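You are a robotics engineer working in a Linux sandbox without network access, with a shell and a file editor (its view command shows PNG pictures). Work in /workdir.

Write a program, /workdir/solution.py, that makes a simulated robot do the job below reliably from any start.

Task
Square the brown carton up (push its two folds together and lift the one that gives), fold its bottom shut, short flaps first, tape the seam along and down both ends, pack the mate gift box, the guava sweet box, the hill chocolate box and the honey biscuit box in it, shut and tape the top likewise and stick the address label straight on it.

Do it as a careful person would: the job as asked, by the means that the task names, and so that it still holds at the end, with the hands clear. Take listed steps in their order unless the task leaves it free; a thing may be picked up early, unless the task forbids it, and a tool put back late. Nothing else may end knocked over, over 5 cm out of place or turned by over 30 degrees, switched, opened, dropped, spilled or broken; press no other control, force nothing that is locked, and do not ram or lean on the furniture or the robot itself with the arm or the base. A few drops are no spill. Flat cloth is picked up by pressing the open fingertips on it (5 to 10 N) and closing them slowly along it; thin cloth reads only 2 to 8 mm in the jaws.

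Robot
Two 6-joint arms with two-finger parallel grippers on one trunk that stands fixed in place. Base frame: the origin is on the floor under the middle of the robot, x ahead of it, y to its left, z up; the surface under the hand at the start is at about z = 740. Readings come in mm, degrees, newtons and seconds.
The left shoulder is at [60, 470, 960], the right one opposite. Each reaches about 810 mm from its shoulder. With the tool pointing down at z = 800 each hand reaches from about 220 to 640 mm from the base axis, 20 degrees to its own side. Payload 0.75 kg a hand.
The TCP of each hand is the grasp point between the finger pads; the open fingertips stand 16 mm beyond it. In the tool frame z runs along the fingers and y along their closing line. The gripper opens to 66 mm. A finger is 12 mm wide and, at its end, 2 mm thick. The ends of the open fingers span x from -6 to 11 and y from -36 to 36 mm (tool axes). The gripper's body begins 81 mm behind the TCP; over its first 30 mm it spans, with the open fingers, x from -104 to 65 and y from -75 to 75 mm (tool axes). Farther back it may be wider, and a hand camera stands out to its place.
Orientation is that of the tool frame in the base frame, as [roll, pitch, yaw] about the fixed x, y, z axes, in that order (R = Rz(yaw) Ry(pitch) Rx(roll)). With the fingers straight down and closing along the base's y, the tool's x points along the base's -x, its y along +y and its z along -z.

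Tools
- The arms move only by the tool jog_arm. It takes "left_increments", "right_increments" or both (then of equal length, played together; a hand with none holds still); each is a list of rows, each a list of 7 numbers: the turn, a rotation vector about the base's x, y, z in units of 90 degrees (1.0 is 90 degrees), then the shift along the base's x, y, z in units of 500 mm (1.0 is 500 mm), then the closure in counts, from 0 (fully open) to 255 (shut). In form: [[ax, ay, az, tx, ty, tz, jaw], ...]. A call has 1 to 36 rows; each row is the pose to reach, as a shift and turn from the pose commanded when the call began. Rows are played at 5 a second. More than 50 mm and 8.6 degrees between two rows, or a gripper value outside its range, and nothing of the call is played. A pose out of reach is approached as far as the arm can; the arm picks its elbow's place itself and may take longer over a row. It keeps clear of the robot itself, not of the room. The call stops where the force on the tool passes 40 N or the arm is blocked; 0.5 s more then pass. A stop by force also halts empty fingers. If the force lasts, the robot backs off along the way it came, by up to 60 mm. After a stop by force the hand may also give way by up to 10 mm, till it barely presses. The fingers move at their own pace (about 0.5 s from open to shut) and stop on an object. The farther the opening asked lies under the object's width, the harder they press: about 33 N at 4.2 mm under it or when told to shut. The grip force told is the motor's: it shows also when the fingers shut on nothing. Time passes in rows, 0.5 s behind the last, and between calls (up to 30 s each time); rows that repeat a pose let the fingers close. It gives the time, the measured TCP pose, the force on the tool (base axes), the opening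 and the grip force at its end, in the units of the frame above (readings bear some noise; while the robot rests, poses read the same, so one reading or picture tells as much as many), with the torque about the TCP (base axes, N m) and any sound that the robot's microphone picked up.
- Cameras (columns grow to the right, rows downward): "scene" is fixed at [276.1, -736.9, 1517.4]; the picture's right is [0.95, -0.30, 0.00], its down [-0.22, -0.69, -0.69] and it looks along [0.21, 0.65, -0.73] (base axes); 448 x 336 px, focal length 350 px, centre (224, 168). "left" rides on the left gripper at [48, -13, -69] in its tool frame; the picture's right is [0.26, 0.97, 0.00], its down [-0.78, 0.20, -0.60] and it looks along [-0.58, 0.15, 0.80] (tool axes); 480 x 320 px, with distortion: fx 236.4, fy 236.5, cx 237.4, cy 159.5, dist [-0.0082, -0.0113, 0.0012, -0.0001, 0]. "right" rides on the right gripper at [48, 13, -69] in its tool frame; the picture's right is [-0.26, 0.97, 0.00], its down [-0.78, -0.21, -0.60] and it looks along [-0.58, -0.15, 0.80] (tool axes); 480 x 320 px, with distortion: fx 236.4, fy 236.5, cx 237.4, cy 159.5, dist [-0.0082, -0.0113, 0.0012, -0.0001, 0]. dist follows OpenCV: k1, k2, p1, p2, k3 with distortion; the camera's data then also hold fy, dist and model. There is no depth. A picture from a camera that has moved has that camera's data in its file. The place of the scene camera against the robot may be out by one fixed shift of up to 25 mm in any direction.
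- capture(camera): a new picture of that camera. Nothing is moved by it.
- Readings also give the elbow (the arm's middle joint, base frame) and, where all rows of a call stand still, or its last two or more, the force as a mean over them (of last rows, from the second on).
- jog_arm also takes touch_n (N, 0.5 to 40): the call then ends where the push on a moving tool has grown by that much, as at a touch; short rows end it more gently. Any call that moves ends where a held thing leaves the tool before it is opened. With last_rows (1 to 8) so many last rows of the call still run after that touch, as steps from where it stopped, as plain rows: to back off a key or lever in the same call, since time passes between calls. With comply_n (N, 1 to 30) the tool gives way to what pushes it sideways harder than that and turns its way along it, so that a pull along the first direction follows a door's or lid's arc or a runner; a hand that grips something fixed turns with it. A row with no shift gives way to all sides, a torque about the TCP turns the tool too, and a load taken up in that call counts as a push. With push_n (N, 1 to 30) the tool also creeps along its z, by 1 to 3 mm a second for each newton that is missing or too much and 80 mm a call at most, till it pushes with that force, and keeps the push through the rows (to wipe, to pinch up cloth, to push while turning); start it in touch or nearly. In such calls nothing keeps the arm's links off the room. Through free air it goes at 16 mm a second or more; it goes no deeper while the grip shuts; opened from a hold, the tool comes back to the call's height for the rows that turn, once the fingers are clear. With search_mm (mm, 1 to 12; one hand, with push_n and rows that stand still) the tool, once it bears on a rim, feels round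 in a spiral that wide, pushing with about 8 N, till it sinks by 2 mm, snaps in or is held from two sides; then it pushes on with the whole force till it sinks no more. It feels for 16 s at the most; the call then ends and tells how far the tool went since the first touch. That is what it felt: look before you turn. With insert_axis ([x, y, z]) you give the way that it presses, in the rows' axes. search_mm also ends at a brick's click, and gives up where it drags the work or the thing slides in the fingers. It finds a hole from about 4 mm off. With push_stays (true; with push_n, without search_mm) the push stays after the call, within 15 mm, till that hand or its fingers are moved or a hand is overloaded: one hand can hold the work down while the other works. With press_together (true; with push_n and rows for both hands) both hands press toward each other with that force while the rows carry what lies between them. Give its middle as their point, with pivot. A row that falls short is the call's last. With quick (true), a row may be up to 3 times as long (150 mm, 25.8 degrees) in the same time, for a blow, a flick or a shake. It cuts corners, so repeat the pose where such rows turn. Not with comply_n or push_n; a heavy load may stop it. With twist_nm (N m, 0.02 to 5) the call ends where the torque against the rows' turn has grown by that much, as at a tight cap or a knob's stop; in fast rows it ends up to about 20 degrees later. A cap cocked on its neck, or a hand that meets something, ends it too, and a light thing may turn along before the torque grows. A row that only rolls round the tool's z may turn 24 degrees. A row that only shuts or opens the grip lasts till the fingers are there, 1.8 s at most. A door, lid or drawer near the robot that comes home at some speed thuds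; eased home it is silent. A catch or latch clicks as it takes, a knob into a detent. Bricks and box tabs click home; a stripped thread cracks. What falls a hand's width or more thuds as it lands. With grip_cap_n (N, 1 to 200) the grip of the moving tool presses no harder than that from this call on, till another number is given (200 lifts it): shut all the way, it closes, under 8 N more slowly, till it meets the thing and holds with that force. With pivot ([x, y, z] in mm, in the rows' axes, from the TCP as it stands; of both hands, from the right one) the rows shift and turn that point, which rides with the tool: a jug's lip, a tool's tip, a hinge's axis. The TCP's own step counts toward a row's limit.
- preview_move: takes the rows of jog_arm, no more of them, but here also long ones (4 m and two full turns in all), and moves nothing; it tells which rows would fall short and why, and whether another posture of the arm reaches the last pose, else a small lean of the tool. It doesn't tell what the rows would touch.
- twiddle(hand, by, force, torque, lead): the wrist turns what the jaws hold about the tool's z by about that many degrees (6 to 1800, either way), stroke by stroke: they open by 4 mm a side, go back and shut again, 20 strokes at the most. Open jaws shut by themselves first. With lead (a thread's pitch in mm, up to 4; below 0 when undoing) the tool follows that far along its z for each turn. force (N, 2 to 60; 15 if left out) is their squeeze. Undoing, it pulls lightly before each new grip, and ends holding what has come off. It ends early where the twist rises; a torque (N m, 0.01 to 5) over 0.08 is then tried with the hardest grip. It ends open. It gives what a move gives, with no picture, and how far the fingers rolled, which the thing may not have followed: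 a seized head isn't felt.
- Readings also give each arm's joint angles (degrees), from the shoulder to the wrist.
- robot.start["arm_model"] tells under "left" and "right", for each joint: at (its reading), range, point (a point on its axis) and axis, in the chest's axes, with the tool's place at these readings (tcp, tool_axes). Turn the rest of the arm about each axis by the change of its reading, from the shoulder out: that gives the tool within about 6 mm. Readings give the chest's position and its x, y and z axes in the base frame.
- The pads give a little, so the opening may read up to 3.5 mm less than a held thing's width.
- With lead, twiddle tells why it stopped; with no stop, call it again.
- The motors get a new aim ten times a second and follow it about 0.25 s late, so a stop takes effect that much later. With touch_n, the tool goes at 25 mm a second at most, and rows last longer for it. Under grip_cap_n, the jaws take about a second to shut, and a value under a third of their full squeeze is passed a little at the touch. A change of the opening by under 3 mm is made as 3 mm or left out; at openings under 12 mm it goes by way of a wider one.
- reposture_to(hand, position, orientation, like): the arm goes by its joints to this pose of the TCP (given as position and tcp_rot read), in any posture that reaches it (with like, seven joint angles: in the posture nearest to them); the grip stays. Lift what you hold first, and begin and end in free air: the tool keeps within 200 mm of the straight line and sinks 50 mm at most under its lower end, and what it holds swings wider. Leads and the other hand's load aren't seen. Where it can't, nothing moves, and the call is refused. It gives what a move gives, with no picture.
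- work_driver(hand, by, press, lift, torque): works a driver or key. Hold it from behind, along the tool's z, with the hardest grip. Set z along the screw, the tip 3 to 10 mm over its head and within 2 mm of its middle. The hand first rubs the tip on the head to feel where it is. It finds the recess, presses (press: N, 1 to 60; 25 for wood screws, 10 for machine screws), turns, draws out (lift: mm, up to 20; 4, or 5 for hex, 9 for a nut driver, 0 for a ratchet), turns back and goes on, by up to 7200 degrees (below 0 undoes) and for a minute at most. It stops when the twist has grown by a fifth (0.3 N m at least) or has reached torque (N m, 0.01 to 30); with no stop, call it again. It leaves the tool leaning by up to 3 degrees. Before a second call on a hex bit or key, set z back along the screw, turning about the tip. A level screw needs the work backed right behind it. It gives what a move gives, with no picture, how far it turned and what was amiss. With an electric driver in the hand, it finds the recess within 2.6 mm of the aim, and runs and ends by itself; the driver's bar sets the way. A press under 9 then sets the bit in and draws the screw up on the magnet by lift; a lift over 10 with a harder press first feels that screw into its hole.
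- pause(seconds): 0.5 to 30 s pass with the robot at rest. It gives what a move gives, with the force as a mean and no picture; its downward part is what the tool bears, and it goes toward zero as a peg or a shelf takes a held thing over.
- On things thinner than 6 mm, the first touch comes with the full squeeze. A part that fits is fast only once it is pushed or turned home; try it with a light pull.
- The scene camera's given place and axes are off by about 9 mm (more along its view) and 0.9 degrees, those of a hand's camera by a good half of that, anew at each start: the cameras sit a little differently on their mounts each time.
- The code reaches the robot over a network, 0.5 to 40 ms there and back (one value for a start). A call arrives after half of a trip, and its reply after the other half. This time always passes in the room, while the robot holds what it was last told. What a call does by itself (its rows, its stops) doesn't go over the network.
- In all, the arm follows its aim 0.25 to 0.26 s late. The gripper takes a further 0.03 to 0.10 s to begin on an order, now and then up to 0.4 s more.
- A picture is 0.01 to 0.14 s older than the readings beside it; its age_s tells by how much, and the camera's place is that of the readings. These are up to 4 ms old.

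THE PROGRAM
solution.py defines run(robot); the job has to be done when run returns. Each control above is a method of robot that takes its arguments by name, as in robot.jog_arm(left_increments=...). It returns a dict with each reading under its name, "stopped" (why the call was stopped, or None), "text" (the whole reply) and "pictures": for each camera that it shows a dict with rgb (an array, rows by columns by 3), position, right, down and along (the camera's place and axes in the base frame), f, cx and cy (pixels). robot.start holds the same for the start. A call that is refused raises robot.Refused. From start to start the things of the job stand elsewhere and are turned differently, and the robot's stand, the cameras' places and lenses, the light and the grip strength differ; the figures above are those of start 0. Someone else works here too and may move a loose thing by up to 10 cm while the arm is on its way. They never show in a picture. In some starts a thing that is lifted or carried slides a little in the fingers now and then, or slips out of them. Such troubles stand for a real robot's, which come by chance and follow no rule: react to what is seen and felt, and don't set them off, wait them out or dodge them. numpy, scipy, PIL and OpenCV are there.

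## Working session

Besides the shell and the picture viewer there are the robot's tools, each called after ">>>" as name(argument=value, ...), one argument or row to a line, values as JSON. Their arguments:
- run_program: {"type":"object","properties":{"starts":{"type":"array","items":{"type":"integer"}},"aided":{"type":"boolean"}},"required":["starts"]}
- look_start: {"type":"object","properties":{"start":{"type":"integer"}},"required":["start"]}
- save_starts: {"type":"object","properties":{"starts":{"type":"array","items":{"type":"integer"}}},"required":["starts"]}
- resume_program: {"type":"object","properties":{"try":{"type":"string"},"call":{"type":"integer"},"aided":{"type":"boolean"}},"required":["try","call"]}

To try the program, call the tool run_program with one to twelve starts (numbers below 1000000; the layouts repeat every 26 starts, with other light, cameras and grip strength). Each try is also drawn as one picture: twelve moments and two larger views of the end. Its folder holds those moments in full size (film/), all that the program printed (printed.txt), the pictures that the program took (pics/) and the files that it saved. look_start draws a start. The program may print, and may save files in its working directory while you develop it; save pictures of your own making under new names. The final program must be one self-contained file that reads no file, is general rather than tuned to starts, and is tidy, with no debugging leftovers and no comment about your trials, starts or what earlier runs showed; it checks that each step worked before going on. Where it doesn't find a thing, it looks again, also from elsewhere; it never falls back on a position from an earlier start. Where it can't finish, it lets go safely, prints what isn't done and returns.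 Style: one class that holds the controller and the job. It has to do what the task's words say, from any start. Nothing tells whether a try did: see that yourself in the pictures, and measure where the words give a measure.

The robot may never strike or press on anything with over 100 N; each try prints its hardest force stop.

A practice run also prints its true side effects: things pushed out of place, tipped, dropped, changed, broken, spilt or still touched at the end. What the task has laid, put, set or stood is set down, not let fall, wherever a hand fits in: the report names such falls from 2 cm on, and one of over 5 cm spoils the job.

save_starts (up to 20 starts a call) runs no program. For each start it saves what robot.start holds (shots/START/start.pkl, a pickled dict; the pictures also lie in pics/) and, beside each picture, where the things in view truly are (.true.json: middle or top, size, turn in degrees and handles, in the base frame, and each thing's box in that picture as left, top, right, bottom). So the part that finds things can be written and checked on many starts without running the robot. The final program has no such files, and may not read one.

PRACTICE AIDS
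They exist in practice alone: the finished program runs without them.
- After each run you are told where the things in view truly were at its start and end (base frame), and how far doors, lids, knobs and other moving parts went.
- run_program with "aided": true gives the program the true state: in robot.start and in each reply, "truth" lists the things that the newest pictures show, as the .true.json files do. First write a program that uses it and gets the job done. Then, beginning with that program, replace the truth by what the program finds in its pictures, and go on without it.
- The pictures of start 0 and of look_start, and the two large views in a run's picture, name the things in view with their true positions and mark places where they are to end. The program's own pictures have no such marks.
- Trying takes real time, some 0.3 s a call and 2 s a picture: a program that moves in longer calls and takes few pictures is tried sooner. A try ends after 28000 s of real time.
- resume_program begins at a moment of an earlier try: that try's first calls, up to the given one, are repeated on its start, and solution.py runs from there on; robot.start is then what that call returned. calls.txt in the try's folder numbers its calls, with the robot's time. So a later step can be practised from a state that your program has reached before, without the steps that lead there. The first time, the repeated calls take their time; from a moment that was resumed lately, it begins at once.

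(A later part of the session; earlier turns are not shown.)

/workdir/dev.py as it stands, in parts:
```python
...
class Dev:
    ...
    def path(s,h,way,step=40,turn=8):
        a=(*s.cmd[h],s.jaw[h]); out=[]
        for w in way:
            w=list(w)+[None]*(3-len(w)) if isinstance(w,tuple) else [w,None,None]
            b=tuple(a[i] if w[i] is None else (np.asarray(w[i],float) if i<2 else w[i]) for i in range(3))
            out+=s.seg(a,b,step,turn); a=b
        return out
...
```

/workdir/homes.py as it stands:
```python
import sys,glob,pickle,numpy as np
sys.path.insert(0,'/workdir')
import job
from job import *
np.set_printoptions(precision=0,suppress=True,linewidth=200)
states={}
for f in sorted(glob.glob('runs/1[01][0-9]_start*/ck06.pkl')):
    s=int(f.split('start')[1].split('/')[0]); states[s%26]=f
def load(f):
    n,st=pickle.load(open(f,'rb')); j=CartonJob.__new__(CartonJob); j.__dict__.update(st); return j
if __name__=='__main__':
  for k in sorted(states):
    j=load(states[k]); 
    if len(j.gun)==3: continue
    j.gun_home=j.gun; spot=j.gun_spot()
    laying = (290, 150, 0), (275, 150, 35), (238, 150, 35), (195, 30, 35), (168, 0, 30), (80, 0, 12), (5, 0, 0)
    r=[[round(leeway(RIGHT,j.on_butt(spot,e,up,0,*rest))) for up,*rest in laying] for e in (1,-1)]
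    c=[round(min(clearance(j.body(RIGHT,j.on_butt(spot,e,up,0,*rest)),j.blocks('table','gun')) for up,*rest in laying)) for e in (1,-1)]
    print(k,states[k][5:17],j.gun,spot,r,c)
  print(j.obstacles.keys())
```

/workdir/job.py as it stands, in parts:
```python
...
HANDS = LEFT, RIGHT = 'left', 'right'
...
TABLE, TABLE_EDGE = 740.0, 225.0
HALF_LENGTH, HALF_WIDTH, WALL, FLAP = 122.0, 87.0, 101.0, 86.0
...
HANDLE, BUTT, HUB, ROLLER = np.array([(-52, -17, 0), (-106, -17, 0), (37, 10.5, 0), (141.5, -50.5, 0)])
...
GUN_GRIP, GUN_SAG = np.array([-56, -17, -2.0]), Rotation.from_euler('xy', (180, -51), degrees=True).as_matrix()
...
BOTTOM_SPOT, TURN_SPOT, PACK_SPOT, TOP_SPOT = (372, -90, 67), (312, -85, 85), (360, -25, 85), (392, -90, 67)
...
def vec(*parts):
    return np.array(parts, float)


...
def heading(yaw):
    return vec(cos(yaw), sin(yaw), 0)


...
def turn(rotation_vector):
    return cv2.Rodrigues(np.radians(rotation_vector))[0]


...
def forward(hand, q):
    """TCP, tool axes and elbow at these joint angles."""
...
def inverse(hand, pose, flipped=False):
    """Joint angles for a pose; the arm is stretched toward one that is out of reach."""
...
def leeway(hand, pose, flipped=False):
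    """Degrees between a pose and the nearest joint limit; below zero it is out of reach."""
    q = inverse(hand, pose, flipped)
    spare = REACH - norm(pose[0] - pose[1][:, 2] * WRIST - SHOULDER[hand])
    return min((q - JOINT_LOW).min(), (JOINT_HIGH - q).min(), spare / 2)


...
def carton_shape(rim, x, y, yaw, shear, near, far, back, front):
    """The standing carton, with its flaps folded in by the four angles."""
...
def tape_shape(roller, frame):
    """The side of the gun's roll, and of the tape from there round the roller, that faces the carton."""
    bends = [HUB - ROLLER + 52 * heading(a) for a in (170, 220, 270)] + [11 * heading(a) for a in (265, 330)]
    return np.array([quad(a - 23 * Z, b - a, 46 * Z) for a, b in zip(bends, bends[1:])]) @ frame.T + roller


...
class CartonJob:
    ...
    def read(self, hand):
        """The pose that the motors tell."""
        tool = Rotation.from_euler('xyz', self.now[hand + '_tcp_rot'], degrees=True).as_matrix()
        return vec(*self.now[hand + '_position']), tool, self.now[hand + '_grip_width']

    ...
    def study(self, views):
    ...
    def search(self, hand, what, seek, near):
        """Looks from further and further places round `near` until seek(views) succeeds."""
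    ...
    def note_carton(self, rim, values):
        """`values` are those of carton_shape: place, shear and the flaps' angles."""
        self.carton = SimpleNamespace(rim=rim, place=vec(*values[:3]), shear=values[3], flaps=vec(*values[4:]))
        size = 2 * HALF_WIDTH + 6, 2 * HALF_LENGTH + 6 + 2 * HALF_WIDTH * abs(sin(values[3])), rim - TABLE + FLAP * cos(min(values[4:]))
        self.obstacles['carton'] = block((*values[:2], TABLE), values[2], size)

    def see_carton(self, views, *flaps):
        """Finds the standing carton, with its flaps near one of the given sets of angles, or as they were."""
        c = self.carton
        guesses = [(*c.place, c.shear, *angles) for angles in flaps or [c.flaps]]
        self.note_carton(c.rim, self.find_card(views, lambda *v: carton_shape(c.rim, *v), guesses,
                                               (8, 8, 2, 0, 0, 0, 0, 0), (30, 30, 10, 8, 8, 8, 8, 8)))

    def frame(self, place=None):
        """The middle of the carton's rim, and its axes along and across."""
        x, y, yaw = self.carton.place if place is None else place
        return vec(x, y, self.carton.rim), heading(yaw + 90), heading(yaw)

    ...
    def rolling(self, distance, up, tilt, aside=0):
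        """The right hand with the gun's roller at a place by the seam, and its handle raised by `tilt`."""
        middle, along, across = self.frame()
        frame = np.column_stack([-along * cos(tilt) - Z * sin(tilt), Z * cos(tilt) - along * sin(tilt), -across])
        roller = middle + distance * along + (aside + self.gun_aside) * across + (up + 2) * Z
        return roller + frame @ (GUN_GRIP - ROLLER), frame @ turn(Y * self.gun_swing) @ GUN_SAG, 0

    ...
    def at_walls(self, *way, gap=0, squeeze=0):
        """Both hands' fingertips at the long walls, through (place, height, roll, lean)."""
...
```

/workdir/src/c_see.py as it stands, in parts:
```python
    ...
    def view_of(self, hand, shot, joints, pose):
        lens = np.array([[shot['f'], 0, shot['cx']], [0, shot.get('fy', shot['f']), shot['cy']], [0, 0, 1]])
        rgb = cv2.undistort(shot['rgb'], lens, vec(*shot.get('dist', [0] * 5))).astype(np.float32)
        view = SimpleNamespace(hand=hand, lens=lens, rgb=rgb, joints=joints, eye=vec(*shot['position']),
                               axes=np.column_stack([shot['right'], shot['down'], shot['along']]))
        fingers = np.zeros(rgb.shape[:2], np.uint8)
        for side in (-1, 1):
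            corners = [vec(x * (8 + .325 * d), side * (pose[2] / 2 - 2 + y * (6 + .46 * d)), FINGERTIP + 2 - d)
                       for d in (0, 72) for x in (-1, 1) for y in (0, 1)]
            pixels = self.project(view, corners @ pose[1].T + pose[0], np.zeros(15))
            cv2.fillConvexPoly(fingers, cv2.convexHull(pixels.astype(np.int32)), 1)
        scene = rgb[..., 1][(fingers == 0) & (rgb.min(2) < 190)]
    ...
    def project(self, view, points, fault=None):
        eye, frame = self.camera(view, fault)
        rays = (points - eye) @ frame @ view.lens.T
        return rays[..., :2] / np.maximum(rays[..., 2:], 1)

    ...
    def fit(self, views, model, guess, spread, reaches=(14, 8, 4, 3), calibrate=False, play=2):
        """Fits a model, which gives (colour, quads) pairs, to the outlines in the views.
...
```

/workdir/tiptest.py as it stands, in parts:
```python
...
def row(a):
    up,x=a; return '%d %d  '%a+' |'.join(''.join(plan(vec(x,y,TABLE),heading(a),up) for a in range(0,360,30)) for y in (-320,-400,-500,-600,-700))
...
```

```bash
cd /workdir; cat > flapst.py <<'E'
import glob,re,sys,pickle,os,numpy as np
for f in sorted(glob.glob('runs/1[02]*_start*/log.txt')+glob.glob('runs/09*_start*/log.txt')):
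    L=open(f).read().split('\n'); step=None; out=[]
    for i,l in enumerate(L):
        m=re.match(r'== step (\d+)',l)
        if m: step=int(m.group(1))
        if step in (5,10) and 'look right' in l and 'overview' in l:
            k='b' if step==5 else 't'
            a=re.search(r'b%sf (-?\d+)'%k,l); b=re.search(r'f%sf (-?\d+)'%k,l)
            fits=[]
            for l2 in L[i+1:i+25]:
                if l2.startswith(('#','==')): break
                m=re.search(r'find_card.*-> \[(.*?)\] sd.*agree ([\d.]+)',l2)
                if m: fits.append((float(m.group(2)),np.array(m.group(1).split(),float)))
            if fits:
                ag,v=max(fits,key=lambda t:t[0])
                out.append('%s true %s/%s est %.0f/%.0f ag %.2f'%(k,a and a.group(1),b and b.group(1),v[6],v[7],ag))
    if out: print(f.split('/')[1],' | '.join(out))
E
python flapst.py
```

```text
090_start17 b true 46/46 est 45/45 ag 0.85
090_start22 b true 46/45 est 44/46 ag 0.89
090_start4 b true 45/46 est 45/43 ag 0.62
090_start6 b true 46/46 est 45/46 ag 0.90
094_start1 b true 46/46 est 45/47 ag 0.88
094_start25 b true 46/46 est 43/43 ag 0.66
094_start9 b true 46/46 est 46/46 ag 0.82
098_start11 b true 46/46 est 45/45 ag 0.83 | t true 46/46 est 46/47 ag 0.88
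098_start12 b true 45/46 est 44/45 ag 0.83
098_start16 b true 46/46 est 45/47 ag 0.92
098_start19 b true 46/46 est 45/45 ag 0.82 | t true 46/46 est 46/47 ag 0.94
098_start2 b true 45/46 est 45/46 ag 0.87 | t true 45/46 est 47/53 ag 0.91
098_start3 b true 46/46 est 45/46 ag 0.86 | t true 45/45 est 46/52 ag 0.93
098_start6 b true 46/46 est 45/45 ag 0.89
098_start7 b true 46/46 est 46/46 ag 0.88
098_start8 b true 46/45 est 46/46 ag 0.88 | t true 45/46 est 48/47 ag 0.94
098_start9 b true 46/45 est 46/46 ag 0.84
101_start26 b true 46/46 est 46/44 ag 0.84 | t true 45/46 est 48/52 ag 0.91
101_start27 b true 46/46 est 44/45 ag 0.74
101_start30 b true 46/46 est 45/44 ag 0.61
101_start31 b true 46/46 est 44/45 ag 0.68 | t true 46/46 est 46/46 ag 0.86
101_start36 b true 46/46 est 45/46 ag 0.92 | t true 45/46 est 47/52 ag 0.95
101_start39 b true 46/46 est 45/44 ag 0.79
101_start40 b true 2/1 est 50/10 ag 0.59
101_start41 b true 46/46 est 46/42 ag 0.71
101_start43 b true 46/46 est 45/46 ag 0.90 | t true 45/46 est 47/47 ag 0.96
101_start44 b true 46/46 est 45/41 ag 0.87 | t true 46/46 est 47/47 ag 0.94
101_start46 b true 46/46 est 45/45 ag 0.65 | t true 45/46 est 46/51 ag 0.75
101_start47 b true 46/46 est 43/45 ag 0.68
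102_start27 b true 46/46 est 44/46 ag 0.89 | t true 46/46 est 46/56 ag 0.91
102_start30 b true 46/46 est 45/45 ag 0.60 | t true 46/46 est 44/52 ag 0.65
102_start38 b true 46/46 est 43/47 ag 0.74 | t true 47/39 est 39/50 ag 0.82
102_start39 b true 46/46 est 45/45 ag 0.75 | t true 46/46 est 47/46 ag 0.89
102_start40 b true 46/46 est 46/45 ag 0.80 | t true 46/47 est 47/52 ag 0.73
102_start41 b true 46/46 est 46/42 ag 0.72 | t true 46/46 est 47/45 ag 0.77
102_start42 b true 46/45 est 45/47 ag 0.89
102_start47 b true 46/46 est 43/46 ag 0.70 | t true 46/47 est 46/44 ag 0.76
102_start48 b true 46/46 est 45/46 ag 0.88 | t true 46/46 est 47/48 ag 0.96
102_start49 b true 46/46 est 46/46 ag 0.81 | t true 46/46 est 47/52 ag 0.95
102_start50 b true 46/46 est 46/44 ag 0.89 | t true 46/47 est 47/55 ag 0.92
102_start51 b true 46/46 est 44/44 ag 0.63 | t true 46/46 est 46/53 ag 0.71
104_start27 b true 46/46 est 45/46 ag 0.79
104_start28 b true 46/46 est 47/45 ag 0.86 | t true 46/46 est 48/47 ag 0.92
104_start29 b true 46/46 est 45/45 ag 0.87 | t true 45/45 est 46/46 ag 0.94
104_start32 b true 46/46 est 45/44 ag 0.83 | t true 45/45 est 46/46 ag 0.90
104_start33 b true 46/46 est 46/46 ag 0.88 | t true 45/46 est 48/48 ag 0.89
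104_start34 b true 45/46 est 45/45 ag 0.84 | t true 44/44 est 46/46 ag 0.93
104_start35 b true 46/46 est 46/44 ag 0.74 | t true 45/46 est 48/53 ag 0.79
104_start37 b true 46/46 est 45/45 ag 0.87 | t true 44/44 est 45/45 ag 0.90
104_start38 b true -1/16 est 14/3 ag 0.81 | b true 5/18 est 20/-0 ag 0.76 | b true 5/18 est 17/9 ag 0.73 | b true 44/27 est 27/44 ag 0.68 | b true 44/27 est 28/42 ag 0.69 | b true 44/27 est 29/42 ag 0.65 | b true 44/27 est 29/40 ag 0.71
104_start42 b true 46/45 est 44/47 ag 0.90 | t true 46/45 est 46/51 ag 0.86
104_start49 b true 46/46 est 46/46 ag 0.83
104_start50 b true 46/46 est 45/45 ag 0.90 | t true 46/47 est 47/53 ag 0.92
105_start27 b true 46/46 est 45/46 ag 0.81 | t true 46/45 est 45/56 ag 0.87
105_start29 b true 45/46 est 45/44 ag 0.88 | t true 46/46 est 47/53 ag 0.91
105_start30 b true 46/46 est 45/44 ag 0.59 | t true 46/46 est 46/51 ag 0.66
105_start32 b true 46/46 est 45/44 ag 0.82 | t true 46/46 est 46/52 ag 0.84
105_start33 b true 46/46 est 46/46 ag 0.89 | t true 46/46 est 48/48 ag 0.91
105_start34 b true 46/46 est 46/46 ag 0.87 | t true 44/44 est 46/46 ag 0.95
105_start38 b true 46/46 est 43/48 ag 0.75 | t true 46/45 est 46/47 ag 0.89
105_start42 b true 46/46 est 45/46 ag 0.88 | t true 45/45 est 46/50 ag 0.93
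105_start45 b true 46/45 est 44/46 ag 0.83 | t true 46/46 est 46/47 ag 0.93
105_start47 b true 46/46 est 43/45 ag 0.64 | t true 46/46 est 45/44 ag 0.74
105_start49 b true 46/46 est 47/46 ag 0.86 | t true 46/46 est 48/53 ag 0.96
105_start52 b true 45/46 est 47/44 ag 0.88 | t true 45/46 est 48/52 ag 0.86
106_start27 b true 46/45 est 44/46 ag 0.77 | t true 46/46 est 46/56 ag 0.94
106_start45 b true 46/45 est 44/46 ag 0.81 | t true 47/46 est 46/48 ag 0.96
106_start53 b true 46/45 est 44/46 ag 0.92 | t true 47/46 est 44/55 ag 0.92 | t true 46/46 est 46/52 ag 0.82
106_start54 b true 46/46 est 45/45 ag 0.77 | t true 46/46 est 47/46 ag 0.96
106_start57 b true 46/46 est 43/44 ag 0.71 | t true 46/46 est 45/53 ag 0.84
106_start61 b true 46/46 est 45/46 ag 0.70 | t true 46/46 est 48/46 ag 0.80
106_start62 b true 46/46 est 46/46 ag 0.89 | t true 45/46 est 47/52 ag 0.94
106_start65 b true 46/46 est 45/45 ag 0.76 | t true 46/46 est 47/45 ag 0.82
106_start66 b true 46/46 est 45/45 ag 0.67 | t true 46/47 est 47/54 ag 0.71
106_start67 b true 46/46 est 43/46 ag 0.60 | t true 46/46 est 45/48 ag 0.57
106_start69 b true 46/46 est 45/45 ag 0.87 | t true 45/46 est 47/51 ag 0.84
106_start70 b true 45/46 est 46/44 ag 0.91 | t true 45/46 est 48/52 ag 0.93
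127_start30 b true 46/46 est 45/44 ag 0.60 | t true 46/46 est 46/46 ag 0.69
127_start32 b true 46/46 est 45/45 ag 0.80 | t true 45/45 est 46/46 ag 0.90
127_start43 b true 46/46 est 45/45 ag 0.90 | t true 44/44 est 45/46 ag 0.95
127_start44 b true 46/46 est 45/41 ag 0.89 | t true 46/46 est 47/53 ag 0.95
127_start45 b true 46/45 est 44/46 ag 0.83 | t true 46/46 est 46/47 ag 0.93
127_start48 b true 46/46 est 45/46 ag 0.87 | t true 46/46 est 47/47 ag 0.96
```

```bash
cd /workdir; cat > unaid.py <<'E'
import sys,glob,json,pickle; sys.path.insert(0,'/workdir')
import numpy as np, cv2
from homes import *
np.set_printoptions(precision=1)
def mount(hand):
    d=pickle.load(open(sorted(glob.glob('runs/127_start30/v*.pkl'))[HANDS.index(hand)],'rb')); assert d['hand']==hand
    s=d['shot']; p,R,_=d['pose']
    return (vec(*s['position'])-p)@R, R.T@np.column_stack([s['right'],s['down'],s['along']])
M={h:mount(h) for h in HANDS}
def view(j,f,opening=66):
    hand=LEFT if 'left' in f else RIGHT
    s=json.load(open(f[:-4]+'.json')); s['rgb']=cv2.imread(f)[...,::-1].copy()
    A=np.column_stack([s['right'],s['down'],s['along']]); R=A@M[hand][1].T; U,_,V=np.linalg.svd(R); R=U@V
    pose=(vec(*s['position'])-R@M[hand][0],R,opening)
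    return j.view_of(hand,s,inverse(hand,pose),pose)
def pics(run): return sorted(f for f in glob.glob(run+'/pics/*.png') if 'scene' not in f and not f.split('/')[-1].startswith('000'))
def surveyed(run):
    j=load('runs/127_start30/ck00.pkl'); vs=[view(j,f) for f in pics(run)[:10]]; j.study(vs); return j
def pic(j,run,n,opening=66): return view(j,glob.glob(run+'/pics/%03d_*.png'%n)[0],opening)
if __name__=='__main__':
    run='runs/128_start102'; j=surveyed(run); print(j.flat,j.gun,j.label,j.fault)
    j.note_carton(TABLE+2*FLAP+WALL-86,(*BOTTOM_SPOT,0,88,88,46,46))
    for ns in (124,125),(138,139),(194,195),(213,214):
        vs=[pic(j,run,n) for n in ns]
        j.see_carton(vs,(88,88,50,50),(55,55,0,0),(88,88,50,0),(88,88,0,50)); c=j.carton; print(ns,c.place,c.shear,c.flaps)
E
python unaid.py
```

```text
[338.9  14.8 -87.9] [ 480.  -550.7   -4.3    1. ] [619.5 125.   -1.2] {'left': array([ 0.2, -0.3, -0.2,  1.3, -3.1, -0.7, -0.1,  1.7,  1.2,  0.1,  3.2, -8.5, -0.2, -0.1, -0.1]), 'right': array([-0.1,  0.1, -0.1, -1.6, -0.4, -2.8,  0.1, -1.7, -2.3, -3.8,  0.4,  0.3, -0.6, -0.2, -0.3])}
(124, 125) [369.4 -91.7  64.7] -2.5554917814477034 [88.  88.  46.8 45.1]
(138, 139) [369.3 -91.8  64.6] -2.589240262399703 [88.  88.  46.8 45.7]
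(194, 195) [ 425.2 -104.6   49.1] -1.3897965654551445 [80.2 88.  53.9 40.8]
(213, 214) [ 425.3 -104.7   49. ] -1.450987011569317 [88.  88.  54.1 40.6]
```

```bash
cd /workdir; cat > t129.py <<'E'
from unaid import *
def study(run,ns,n1,n2):
    j=surveyed(run); j.note_carton(TABLE+2*FLAP+WALL-86,(*BOTTOM_SPOT,0,88,88,46,46)); j.see_carton([pic(j,run,n) for n in ns]); c=j.carton; print(run,c.place,c.flaps)
    ims=[]
    for n,place,fl in (n1,(-168,45,74),c.flaps),(n2,(-62,3,66),c.flaps if '102' in run else (90,90,90,90)):
        v=pic(j,run,n); position,tool,_=j.rolling(*place); frame=tool@GUN_SAG.T; roller=position+frame@(ROLLER-GUN_GRIP)
        pl,_,ca=j.fit([v],lambda w:[('card',carton_shape(c.rim,*w[:3],0,88,88,*w[3:]))],(*c.place,*fl[2:]),(20,20,4,8,8),(28,20,12,6,4))
        best=None
        for g in (0,0,0),(-30,0,0),(0,-30,0),(-30,-30,0),(0,30,0),(-50,0,0):
            miss,sd,ga=j.fit([v],lambda w:[('orange',tape_shape(roller+frame@w[:3],frame@turn(Y*w[3])@turn(Z*w[4])))],(*g,0,0),(30,30,20,3,10),(28,16,8,4))
            if best is None or ga>best[2]: best=miss,sd,ga
        miss,sd,ga=best; m,al,ac=j.frame(pl[:3]); r=roller+frame@miss[:3]-m
        print(n,'carton',pl,'%.2f'%ca,'moved along %.0f'%((pl[:3]-c.place)*(1,1,0)@al),'gun',miss,sd,'%.2f'%ga,'roller',vec(r@al,r@ac,r[2]))
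        im=cv2.resize(np.uint8(v.rgb[...,::-1]),None,fx=1.6,fy=1.6)
        for F in carton_shape(c.rim,*pl[:3],0,88,88,*pl[3:]),tape_shape(roller+frame@miss[:3],frame@turn(Y*miss[3])@turn(Z*miss[4])):
            cv2.polylines(im,[np.int32(np.clip(q*1.6,-3000,3000)) for q in j.project(v,F)],True,(255,255,0),1)
        ims.append(im)
    return np.hstack(ims)
import os
L=[int(os.path.basename(f)[:3]) for f in pics('runs/128_start101')]; print([os.path.basename(f)[:5] for f in pics('runs/128_start101')][:45])
a=study('runs/128_start102',(138,139),152,166)
cv2.imwrite('view/x.png',a)
E
python t129.py
```

```text
['002_l', '003_r', '005_l', '006_r', '009_l', '010_r', '012_l', '013_r', '015_l', '016_r', '019_l', '030_l', '041_l', '042_r', '052_l', '053_r', '055_l', '056_r', '076_l', '077_r', '090_l', '091_r', '119_l', '120_r', '122_r', '133_l', '144_l', '147_l', '163_l', '172_l', '173_r', '176_r', '211_l', '212_r', '214_l', '221_l', '223_l', '236_l', '249_l', '263_l', '272_l', '274_l', '287_l', '288_r', '313_l']
runs/128_start102 [369.2 -91.7  64.6] [88.  88.  46.7 45.7]
152 carton [379.5 -89.   66.6  38.4  52.8] 0.48 moved along -8 gun [-20.8  39.  -11.6   0.3 -27.8] [ 6.5 11.2  1.6  1.5  2.8] 0.70 roller [-191.7   -2.    77.8]
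166 carton [366.2 -48.   61.1  37.9  38.8] 0.39 moved along 24 gun [ 10.   30.4 -15.9   2.2  16.2] [3.5 2.6 1.6 0.7 2.1] 0.68 roller [-116.5  -15.2    8.3]
```

View /workdir/view/x.png

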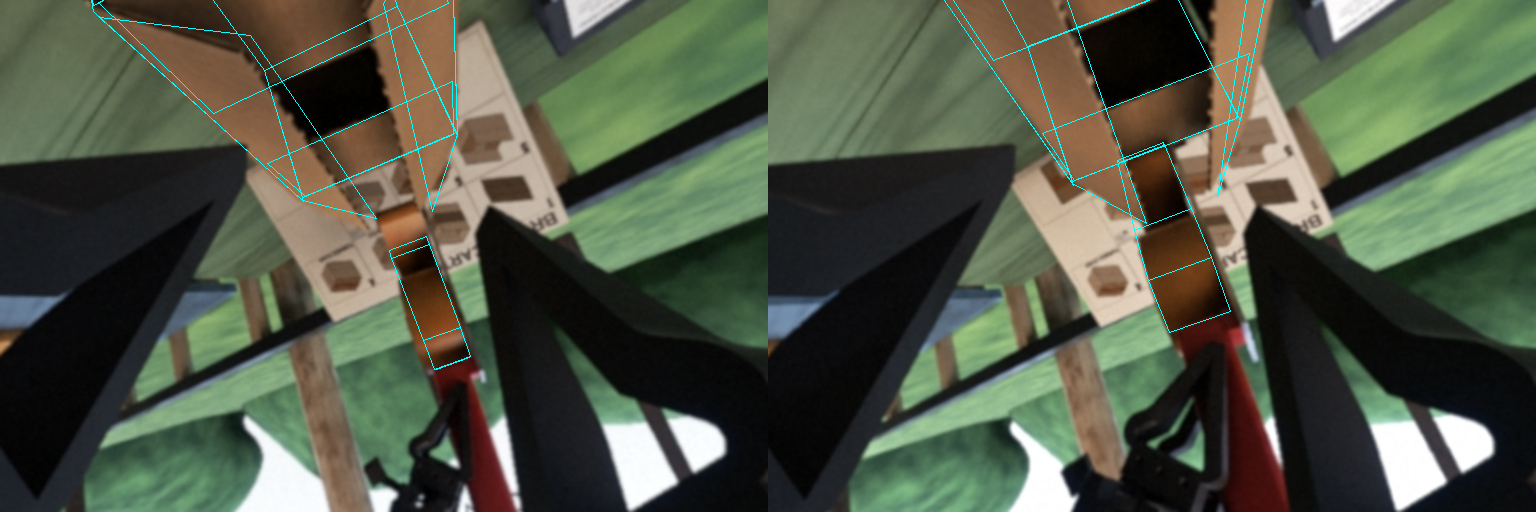

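```bash
cd /workdir; cat > t130.py <<'E'
from unaid import *
run='runs/128_start102'
j=surveyed(run); j.note_carton(TABLE+2*FLAP+WALL-86,(*BOTTOM_SPOT,0,88,88,46,46)); j.see_carton([pic(j,run,n) for n in (124,125)],(88,88,50,50)); j.see_carton([pic(j,run,n) for n in (138,139)]); c=j.carton; print(c.place,c.flaps)
v=pic(j,run,152)
place,_,a=j.fit([v],lambda w:[('card',carton_shape(c.rim,*w,0,*c.flaps))],c.place,(12,12,4),(20,12,6,4))
print(place,a,(place-c.place)@j.frame()[2])
im=cv2.resize(np.uint8(v.rgb[...,::-1]),None,fx=1.6,fy=1.6); m=cv2.resize(np.uint8(np.dstack([v.masks['card'],v.masks['unclear'],v.masks['orange']])*255),None,fx=1.6,fy=1.6)
for pl,col in (c.place,(0,255,255)),(place,(255,255,0)):
    for I in im,m: cv2.polylines(I,[np.int32(np.clip(q*1.6,-3000,3000)) for q in j.project(v,carton_shape(c.rim,*pl,0,*c.flaps))],True,col,1)
cv2.imwrite('view/x.png',np.hstack([im,m]))
E
python t130.py
for f in runs/10[56]_start*/log.txt runs/127*/log.txt; do echo -n "$f " | cut -c6-17 | tr '\n' ' '; grep -A6 -E "lay_tape:[0-9]+>bring_gun.*travel" $f >/dev/null; python - $f <<'E'
import sys,re
L=open(sys.argv[1]).read().split('\n'); out=[]
for i,l in enumerate(L):
    if 'sighted' in l and 'roll_on_top' not in L[i-1]:
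        seen=re.search(r'carton aside (-?\d+)',l).group(1)
        for k in range(i,i+8):
            if re.search(r'lay_tape:\d+ rows',L[k]):
                m=re.search(r'tips \[(.*?)\] lag \[(.*?)\]',L[k]); t=[float(x) for x in m.group(1).split()]; g=[float(x) for x in m.group(2).split()]
                T=L[k+1]; f=re.findall(r'(\w[bt]f) (-?\d+)',T)
                out.append('seen %s lagx %.1f z %.0f %s'%(seen,g[0]*.4+g[1]*.92,g[2],' '.join(a+b for a,b in f if a[0] in 'bf' and int(b)>20))); break
print(' | '.join(out))
E
done
```

```text
[369.3 -91.8  64.6] [88.  88.  46.7 45.7]
[379.2 -89.   66.5] 0.46846846846846846 6.790028169212454
105_start27/ seen 0 lagx 3.2 z -19 bbf88 fbf87 | seen -0 lagx 3.4 z -18 bbf90 btf88 fbf90 ftf87 | seen 2 lagx 3.2 z -17 bbf90 btf89 fbf90 ftf90 | seen 2 lagx 3.7 z -17 bbf90 btf90 fbf90 ftf90
105_start29/ seen 1 lagx 6.2 z -20 bbf90 fbf90 | seen 0 lagx 4.4 z -20 bbf90 btf90 fbf90 ftf89
105_start30/ seen -3 lagx 4.1 z -20 bbf90 fbf90 | seen -3 lagx 3.6 z -19 bbf90 btf90 fbf90 ftf90
105_start32/ seen -5 lagx 3.3 z -17 bbf90 fbf90 | seen -5 lagx 3.7 z -16 bbf90 btf90 fbf90 ftf89
105_start33/ seen -2 lagx 5.1 z -18 bbf90 fbf90 | seen -2 lagx 4.0 z -17 bbf90 btf90 fbf90 ftf90
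105_start34/ seen 5 lagx 4.3 z -18 bbf90 fbf89 | seen 5 lagx 3.4 z -17 bbf90 btf90 fbf90 ftf89
105_start38/ seen 3 lagx 3.1 z -16 bbf90 fbf90 | seen -1 lagx 2.3 z -15 bbf90 btf90 fbf90 ftf90
105_start42/ seen -5 lagx 3.0 z -16 bbf90 fbf89 | seen -6 lagx 4.2 z -16 bbf90 btf88 ftf88
105_start45/ seen -3 lagx 3.6 z -17 bbf90 fbf90 | seen -4 lagx 3.6 z -16 bbf90 fbf90 | seen -4 lagx 4.1 z -16 bbf90 fbf90 | seen -4 lagx 4.7 z -16 bbf90 fbf90 | seen -4 lagx 1.1 z -17 bbf90 btf89 fbf90 ftf89
105_start47/ seen -4 lagx 5.7 z -21 bbf90 fbf90 | seen -6 lagx 4.0 z -20 bbf90 btf90 fbf90 ftf90
105_start49/ seen -4 lagx 4.0 z -17 bbf90 fbf90 | seen -3 lagx 4.1 z -16 bbf90 btf90 ftf90
105_start52/ seen -2 lagx 5.4 z -20 bbf90 fbf90 | seen -2 lagx 4.9 z -20 bbf90 btf90 fbf90 ftf89
106_start27/ seen 0 lagx 3.4 z -19 bbf89 fbf88 | seen -0 lagx 3.8 z -19 bbf90 btf88 fbf90 ftf86
106_start45/ seen -3 lagx 3.3 z -18 bbf90 fbf90 | seen -5 lagx 4.6 z -17 bbf90 btf90 fbf90 ftf90
106_start53/ seen -1 lagx 0.7 z -24 bbf84 fbf83 | seen -3 lagx 7.2 z -20 bbf88 btf88 fbf88 ftf90
106_start54/ seen 1 lagx 4.8 z -19 bbf90 fbf90 | seen -1 lagx 3.2 z -18 bbf90 btf90 fbf90 ftf90
106_start57/ seen 0 lagx 2.2 z -17 bbf90 fbf90 | seen -1 lagx 2.5 z -16 bbf90 btf90 fbf90 ftf90
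106_start61/ seen 1 lagx 4.8 z -20 bbf90 fbf90 | seen -2 lagx 2.8 z -20 bbf90 btf90 fbf90 ftf90
106_start62/ seen -3 lagx 1.6 z -19 bbf90 fbf90 | seen -2 lagx 2.4 z -18 bbf90 btf90 fbf90 ftf90
106_start65/ seen 5 lagx 6.0 z -19 bbf90 fbf90 | seen 7 lagx 5.6 z -19 bbf90 btf90 fbf90 ftf90
106_start66/ seen -2 lagx 5.2 z -22 bbf90 fbf90 | seen -3 lagx 5.7 z -21 bbf90 btf90 fbf90 ftf90
106_start67/ seen 4 lagx 3.1 z -19 bbf90 fbf89 | seen 1 lagx 3.9 z -18 bbf90 btf90 fbf90 ftf90
106_start69/ seen 0 lagx 4.3 z -19 bbf90 fbf90 | seen 0 lagx 3.1 z -18 bbf90 btf90 fbf90 ftf89
106_start70/ seen 0 lagx 3.0 z -18 bbf90 fbf90 | seen 1 lagx 4.2 z -17 bbf90 btf90 fbf90 ftf90
127_start30/ seen -4 lagx 4.8 z -19 bbf90 fbf90 | seen -4 lagx 3.9 z -18 bbf90 btf90 fbf90 ftf90
127_start32/ seen -4 lagx 3.6 z -17 bbf90 fbf90 | seen -5 lagx 3.2 z -17 bbf90 btf89 fbf90 ftf88
127_start43/ seen -1 lagx 3.4 z -19 bbf90 fbf89 | seen -2 lagx 3.8 z -17 bbf90 btf90 fbf90 ftf89
127_start44/ seen -2 lagx 3.7 z -18 bbf90 fbf90 | seen -3 lagx 3.8 z -16 bbf90 btf90 fbf90 ftf90
127_start45/ seen -4 lagx 3.9 z -17 bbf90 fbf90 | seen -4 lagx 3.9 z -16 bbf90 btf90 fbf90 ftf90
127_start48/ seen -0 lagx 2.1 z -19 bbf90 fbf90 | seen -1 lagx 4.7 z -18 bbf90 btf90 fbf90 ftf90
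```

View /workdir/view/x.png

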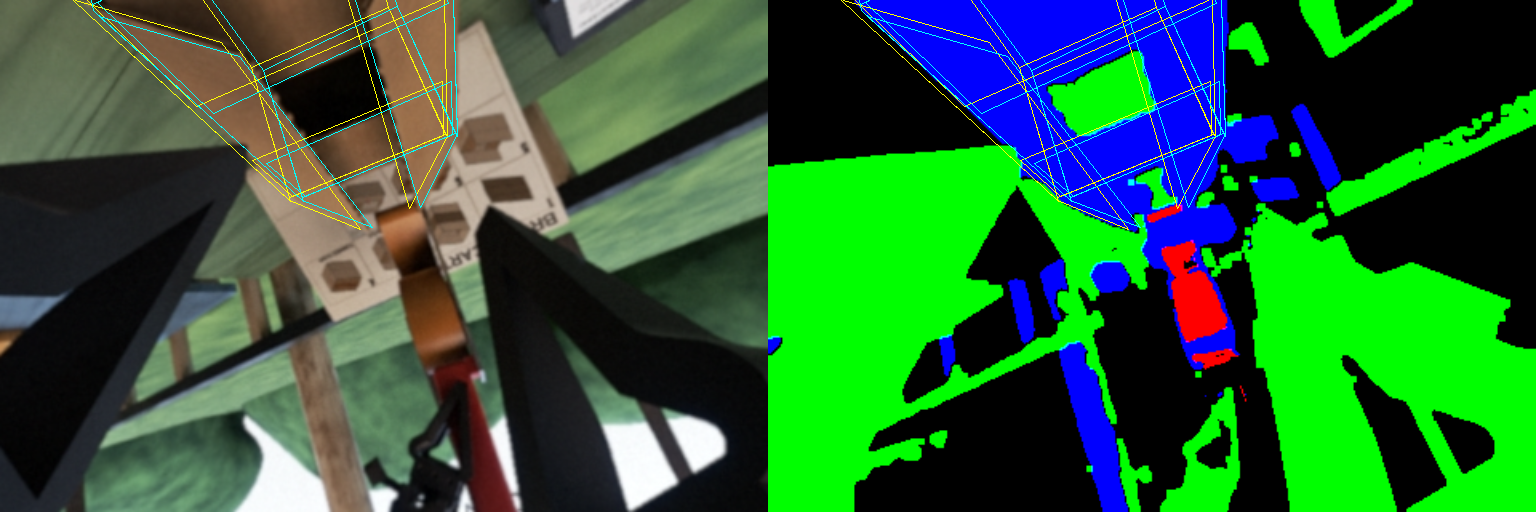

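```bash
cd /workdir; cat tiptest.py | head -40; cat > t131.py <<'E'
from unaid import *
import os
def darkmask(run,hand):
    fs=[f for f in pics(run)[:10] if hand in f]
    ims=[]
    for f in fs:
        s=json.load(open(f[:-4]+'.json')); lens=np.array([[s['f'],0,s['cx']],[0,s['fy'],s['cy']],[0,0,1]])
        ims.append(cv2.undistort(cv2.imread(f),lens,vec(*s['dist'])).astype(np.float32))
    return np.max([i.max(2) for i in ims],0),np.min([i.max(2) for i in ims],0),lens
rows=[]
for n in (99,100,101,102,103,104):
    run='runs/128_start%d'%n; j=surveyed(run); row=[]
    for hand in HANDS:
        mx,mn,lens=darkmask(run,hand); v=view(j,[f for f in pics(run) if hand in f][0])
        im=cv2.cvtColor(np.uint8(np.clip(mx*1.5,0,255)),cv2.COLOR_GRAY2BGR); S=3; im=cv2.resize(im,None,fx=S,fy=S)
        p,R,_=forward(hand,v.joints)
        for f,col in (np.zeros(15),(0,255,255)),(j.fault[hand]*(np.arange(15)>8),(0,0,255)):
            for sd in (-1,1):
                for x in (-6,6):
                    px=j.project(v,p+R@vec(x,sd*33,16),f); cv2.circle(im,tuple(np.int32(px*S+1)),3,col,-1)
        row.append(im[60*S:170*S,125*S:355*S]); print(n,hand,j.fault[hand][9:])
    rows.append(np.hstack(row))
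cv2.imwrite('view/x.png',np.vstack(rows[:4]))
E
python t131.py
```

```text
import sys; sys.path.insert(0,'/workdir')
from job import *
from homes import load
from multiprocessing import Pool
j=load('runs/105_start34/ck06.pkl'); j.load[RIGHT]=np.zeros((0,3))
def plan(centre,nose,up):
    foot=centre-(100 if up<100 else 70)*nose
    if min(clearance(np.array([centre+d*nose+30*Z for d in (-150,0,150)]),j.blocks('gun','table')),99)<25: return ' '
    def way(side, goal, end, lean):
        rolled = [tips_at(point + ((up - 18) * cos(angle) + 32 * sin(angle)) * Z, turn(nose * side * angle) @ leaning(end * nose, (-nose, lean)), 0)
                  for point, angle in ((foot, 0), (goal, 0), (goal, 20), (goal, 40), (goal, 60))]
        return [backed(rolled[0], 70, OPEN), backed(rolled[0], 0, OPEN), *rolled, backed(rolled[-1], 0, OPEN), backed(rolled[-1], 70, OPEN)]
    def room(poses):
        return min(leeway_along(RIGHT, poses), *(inverse(RIGHT, p)[4] - 15 for p in poses),*(clearance(j.body(RIGHT, p), j.blocks('gun')) for p in poses))
    for k,(side,goal) in enumerate(itertools.product((1,-1),np.linspace(foot, vec(*GUN_SPOT, TABLE) - 90 * nose, 3))):
        if max(room(way(side,goal,e,l)) for e in (1,-1) for l in (0,20,35,-8))>0: return '+12oab'[k]
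    return '.'
def row(a):
    up,x=a; return '%d %d  '%a+' |'.join(''.join(plan(vec(x,y,TABLE),heading(a),up) for a in range(0,360,30)) for y in (-320,-400,-500,-600,-700))
print('\n'.join(Pool(4).map(row,list(itertools.product((42,175),(300,380,460,540,600))))))
99 left [-2.6  4.6 -2.4  0.2  0.  -0.1]
99 right [-1.1 -1.7 -3.  -0.6 -0.3 -0.3]
100 left [-2.2  3.7 -2.3  0.4 -0.1 -0. ]
100 right [ 6.6  2.6 -2.3  0.7  0.2 -0. ]
101 left [ 0.1 -0.6 -2.1  0.1 -0.3 -0.2]
101 right [ 3.5  4.7 -4.8  0.2  0.6  0.2]
102 left [ 0.1  3.2 -8.5 -0.2 -0.1 -0.1]
102 right [-3.8  0.4  0.3 -0.6 -0.2 -0.3]
103 left [-4.8  6.6  6.9  0.  -0.1 -0.1]
103 right [ 3.5 -3.  -3.7  0.5 -0.3 -0.2]
104 left [-0.9 -1.2 -2.   0.1 -0.3 -0.1]
104 right [-1.4 -1.9  0.8  0.   0.5  0.3]
```

View /workdir/view/x.png

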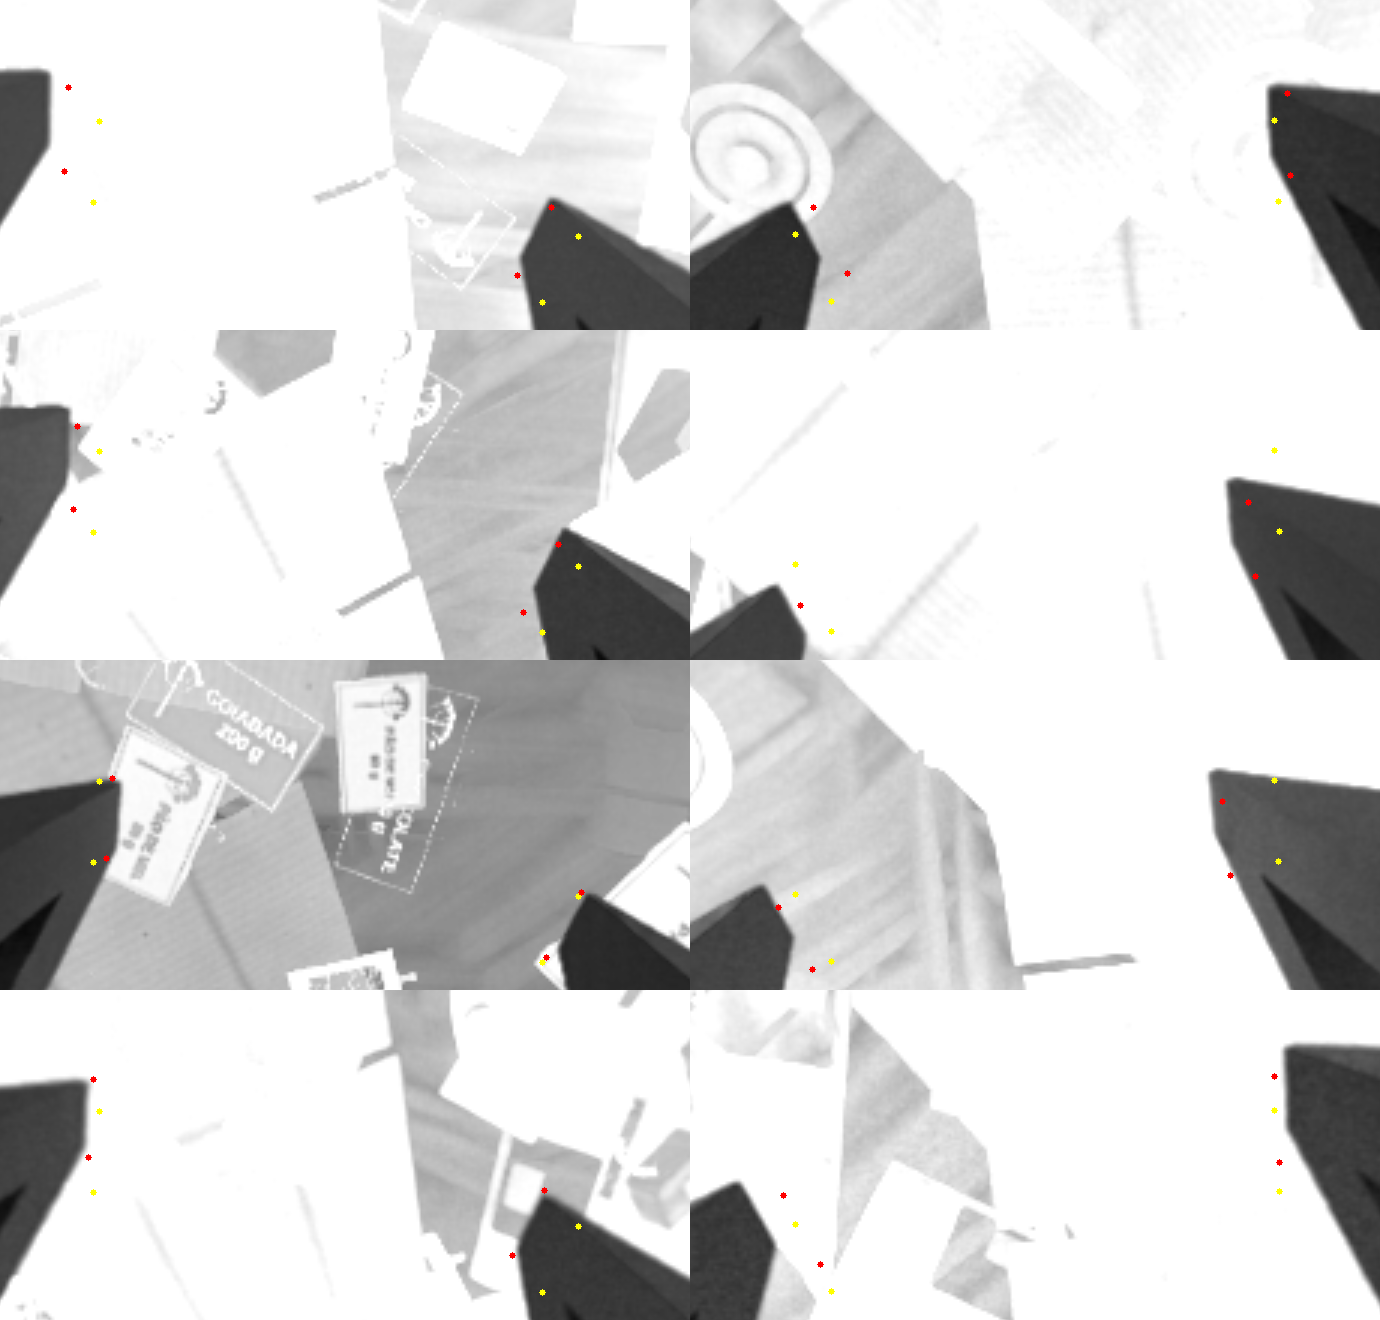

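```bash
cd /workdir; cat > t132.py <<'E'
from unaid import *
j=load('runs/127_start30/ck06.pkl')
def lw(place,ahead,lean,gap,rim):
    p=vec(*place)+heading(place[2]+90)*ahead
    w=j.at_walls((p,rim-19+40,0,lean),gap=gap); w2=j.at_walls((p,rim-19,0,lean),gap=16)
    return min(leeway(h,x[h][0]) for h in HANDS for x in (w,w2))
for spot,rim in (BOTTOM_SPOT,927),(TOP_SPOT,844):
  for yaw in (0,-18,18):
    print(spot,yaw)
    for al in (-80,-60,-40,-20,0,30,60):
        row=[]
        for ac in (-60,-30,0,30,60):
            place=vec(*spot)+heading(spot[2]+90)*al+heading(spot[2])*ac+(0,0,yaw)
            row.append('%4.0f%4.0f%4.0f%4.0f'%(lw(place,0,32,45,rim),lw(place,40,32,30,rim),lw(place,75,32,30,rim),lw(place,75,15,30,rim)))
        print('%4d'%al,' |'.join(row))
E
python t132.py
```

```text
(372, -90, 67) 0
 -80  -22   8  24  19 | -12  11  26  22 |  -5  14  28  23 |  -3  16  29  23 |  -3  17  29  24
 -60   -1  17  22  16 |   3  21  26  20 |   5  24  31  24 |   7  26  32  27 |   7  26  33  27
 -40    9  24  19  13 |  12  27  24  17 |  15  29  29  21 |  16  30  34  26 |  17  30  36  26
 -20   18  21  17  10 |  22  25  22  15 |  25  30  27  19 |  26  33  32  23 |  26  34  38  20
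   0   24  19  15   8 |  27  23  20  13 |  29  28  25  18 |  30  33  31  17 |  30  37  29  15
  30   20  16  13   5 |  24  20  18  10 |  28  26  18   9 |  32  31  15   7 |  36  31  14   6
  60   17  13  -1  -3 |  21  19  -2  -3 |  25  21  -2  -3 |  30  18  -3  -4 |  35  17  -3  -4
(372, -90, 67) -18
 -80  -59 -39 -22 -22 | -56 -36 -22 -22 | -54 -33 -22 -22 | -53 -32 -22 -22 | -52 -31 -22 -22
 -60  -50 -29 -22 -22 | -47 -26 -22 -14 | -44 -24 -11  -7 | -43 -22  -6  -4 | -42 -22  -4  -4
 -40  -40 -22  -2   0 | -37 -22   1   3 | -35 -22   3   4 | -33 -22   5   6 | -32 -22   6   6
 -20  -30 -22   7  10 | -27 -12  10  12 | -25  -4  13  14 | -23  -2  15  15 | -22  -1  15  16
   0  -22  -1  17  12 | -22   3  20  18 | -22   6  23  19 | -22   8  24  20 | -22   9  25  20
  30  -10  14  21  14 |  -3  17  26  19 |  -0  20  31  25 |   1  22  32  25 |   3  23  32  25
  60    8  19  23  17 |  11  24  28  22 |  14  29  33  27 |  16  31  37  30 |  17  32  37  29
(372, -90, 67) 18
 -80   27  33  37  33 |  29  35  39  34 |  30  36  41  36 |  31  37  42  37 |  32  38  43  37
 -60   30  36  36  34 |  32  38  39  36 |  34  39  42  38 |  35  40  45  39 |  35  41  46  40
 -40   34  39  32  30 |  36  41  36  33 |  37  42  39  36 |  38  43  44  40 |  39  44  48  42
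 -20   37  36  29  26 |  39  39  32  29 |  40  43  36  33 |  41  46  41  36 |  42  47  46  41
   0   40  32  26  23 |  42  36  29  26 |  43  40  33  29 |  44  44  38  33 |  45  49  43  38
  30   35  27  21  18 |  39  31  25  21 |  43  36  30  25 |  47  40  35  29 |  49  45  40  34
  60   30  23  17  13 |  34  27  22  17 |  38  32  26  21 |  43  37  32  26 |  47  42  37  31
(392, -90, 67) 0
 -80  -22   2  13   7 | -22   6  15   9 | -22   8  16  10 | -22   9  17  10 | -19  10  18  10
 -60  -14  10  17  11 |  -4  12  19  12 |  -1  13  20  13 |   1  14  21  14 |   2  15  21  14
 -40    2  14  19  14 |   6  16  22  15 |   8  17  23  16 |   9  18  24  17 |  10  19  24  17
 -20   10  18  16  14 |  12  20  21  18 |  13  21  26  19 |  14  22  27  19 |  15  22  26  20
   0   14  18  14  11 |  16  22  19  15 |  17  24  23  20 |  18  25  21  18 |  19  25  20  16
  30   18  14  11   8 |  21  19  15  13 |  22  24  13  12 |  23  23  12  10 |  24  21  11   8
  60   13  11   5   6 |  18  16   4   4 |  23  15   3   2 |  26  13   2   1 |  24  12   2   1
(392, -90, 67) -18
 -80  -64 -43 -26 -29 | -61 -40 -23 -26 | -59 -38 -22 -24 | -58 -37 -22 -23 | -57 -36 -22 -23
 -60  -54 -33 -22 -22 | -51 -31 -22 -22 | -49 -28 -22 -22 | -48 -27 -22 -22 | -47 -26 -22 -22
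 -40  -44 -24 -10 -22 | -42 -22  -3 -11 | -39 -22  -1  -8 | -38 -22   0  -6 | -37 -22   1  -6
 -20  -35 -22   3  -3 | -32 -22   7  -1 | -29 -22   9   0 | -28 -12  10   1 | -27  -8  10   1
   0  -25  -4  11   3 | -22  -1  12   4 | -22   1  14   5 | -22   3  14   6 | -22   4  15   6
  30  -22   9  17   9 | -13  11  18  11 |  -5  13  19  11 |  -3  13  20  12 |  -2  14  21  12
  60    4  15  19  14 |   8  17  23  15 |  10  19  24  16 |  11  19  25  16 |  12  20  25  17
(392, -90, 67) 18
 -80   16  21  26  20 |  17  23  27  21 |  19  24  29  22 |  20  25  30  23 |  20  26  30  23
 -60   19  24  28  22 |  21  26  30  23 |  22  27  31  24 |  23  28  32  25 |  23  29  33  25
 -40   22  27  31  24 |  24  29  32  25 |  25  30  34  26 |  26  31  35  27 |  26  31  35  27
 -20   25  30  31  26 |  27  31  34  27 |  28  32  36  28 |  29  33  37  29 |  29  34  38  29
   0   28  32  27  27 |  29  34  31  29 |  30  35  34  30 |  31  36  39  30 |  32  36  40  31
  30   32  29  22  22 |  33  32  26  25 |  34  36  30  28 |  35  39  35  33 |  36  40  40  33
  60   31  24  17  17 |  34  28  22  20 |  38  32  26  24 |  38  37  31  29 |  39  42  37  34
```

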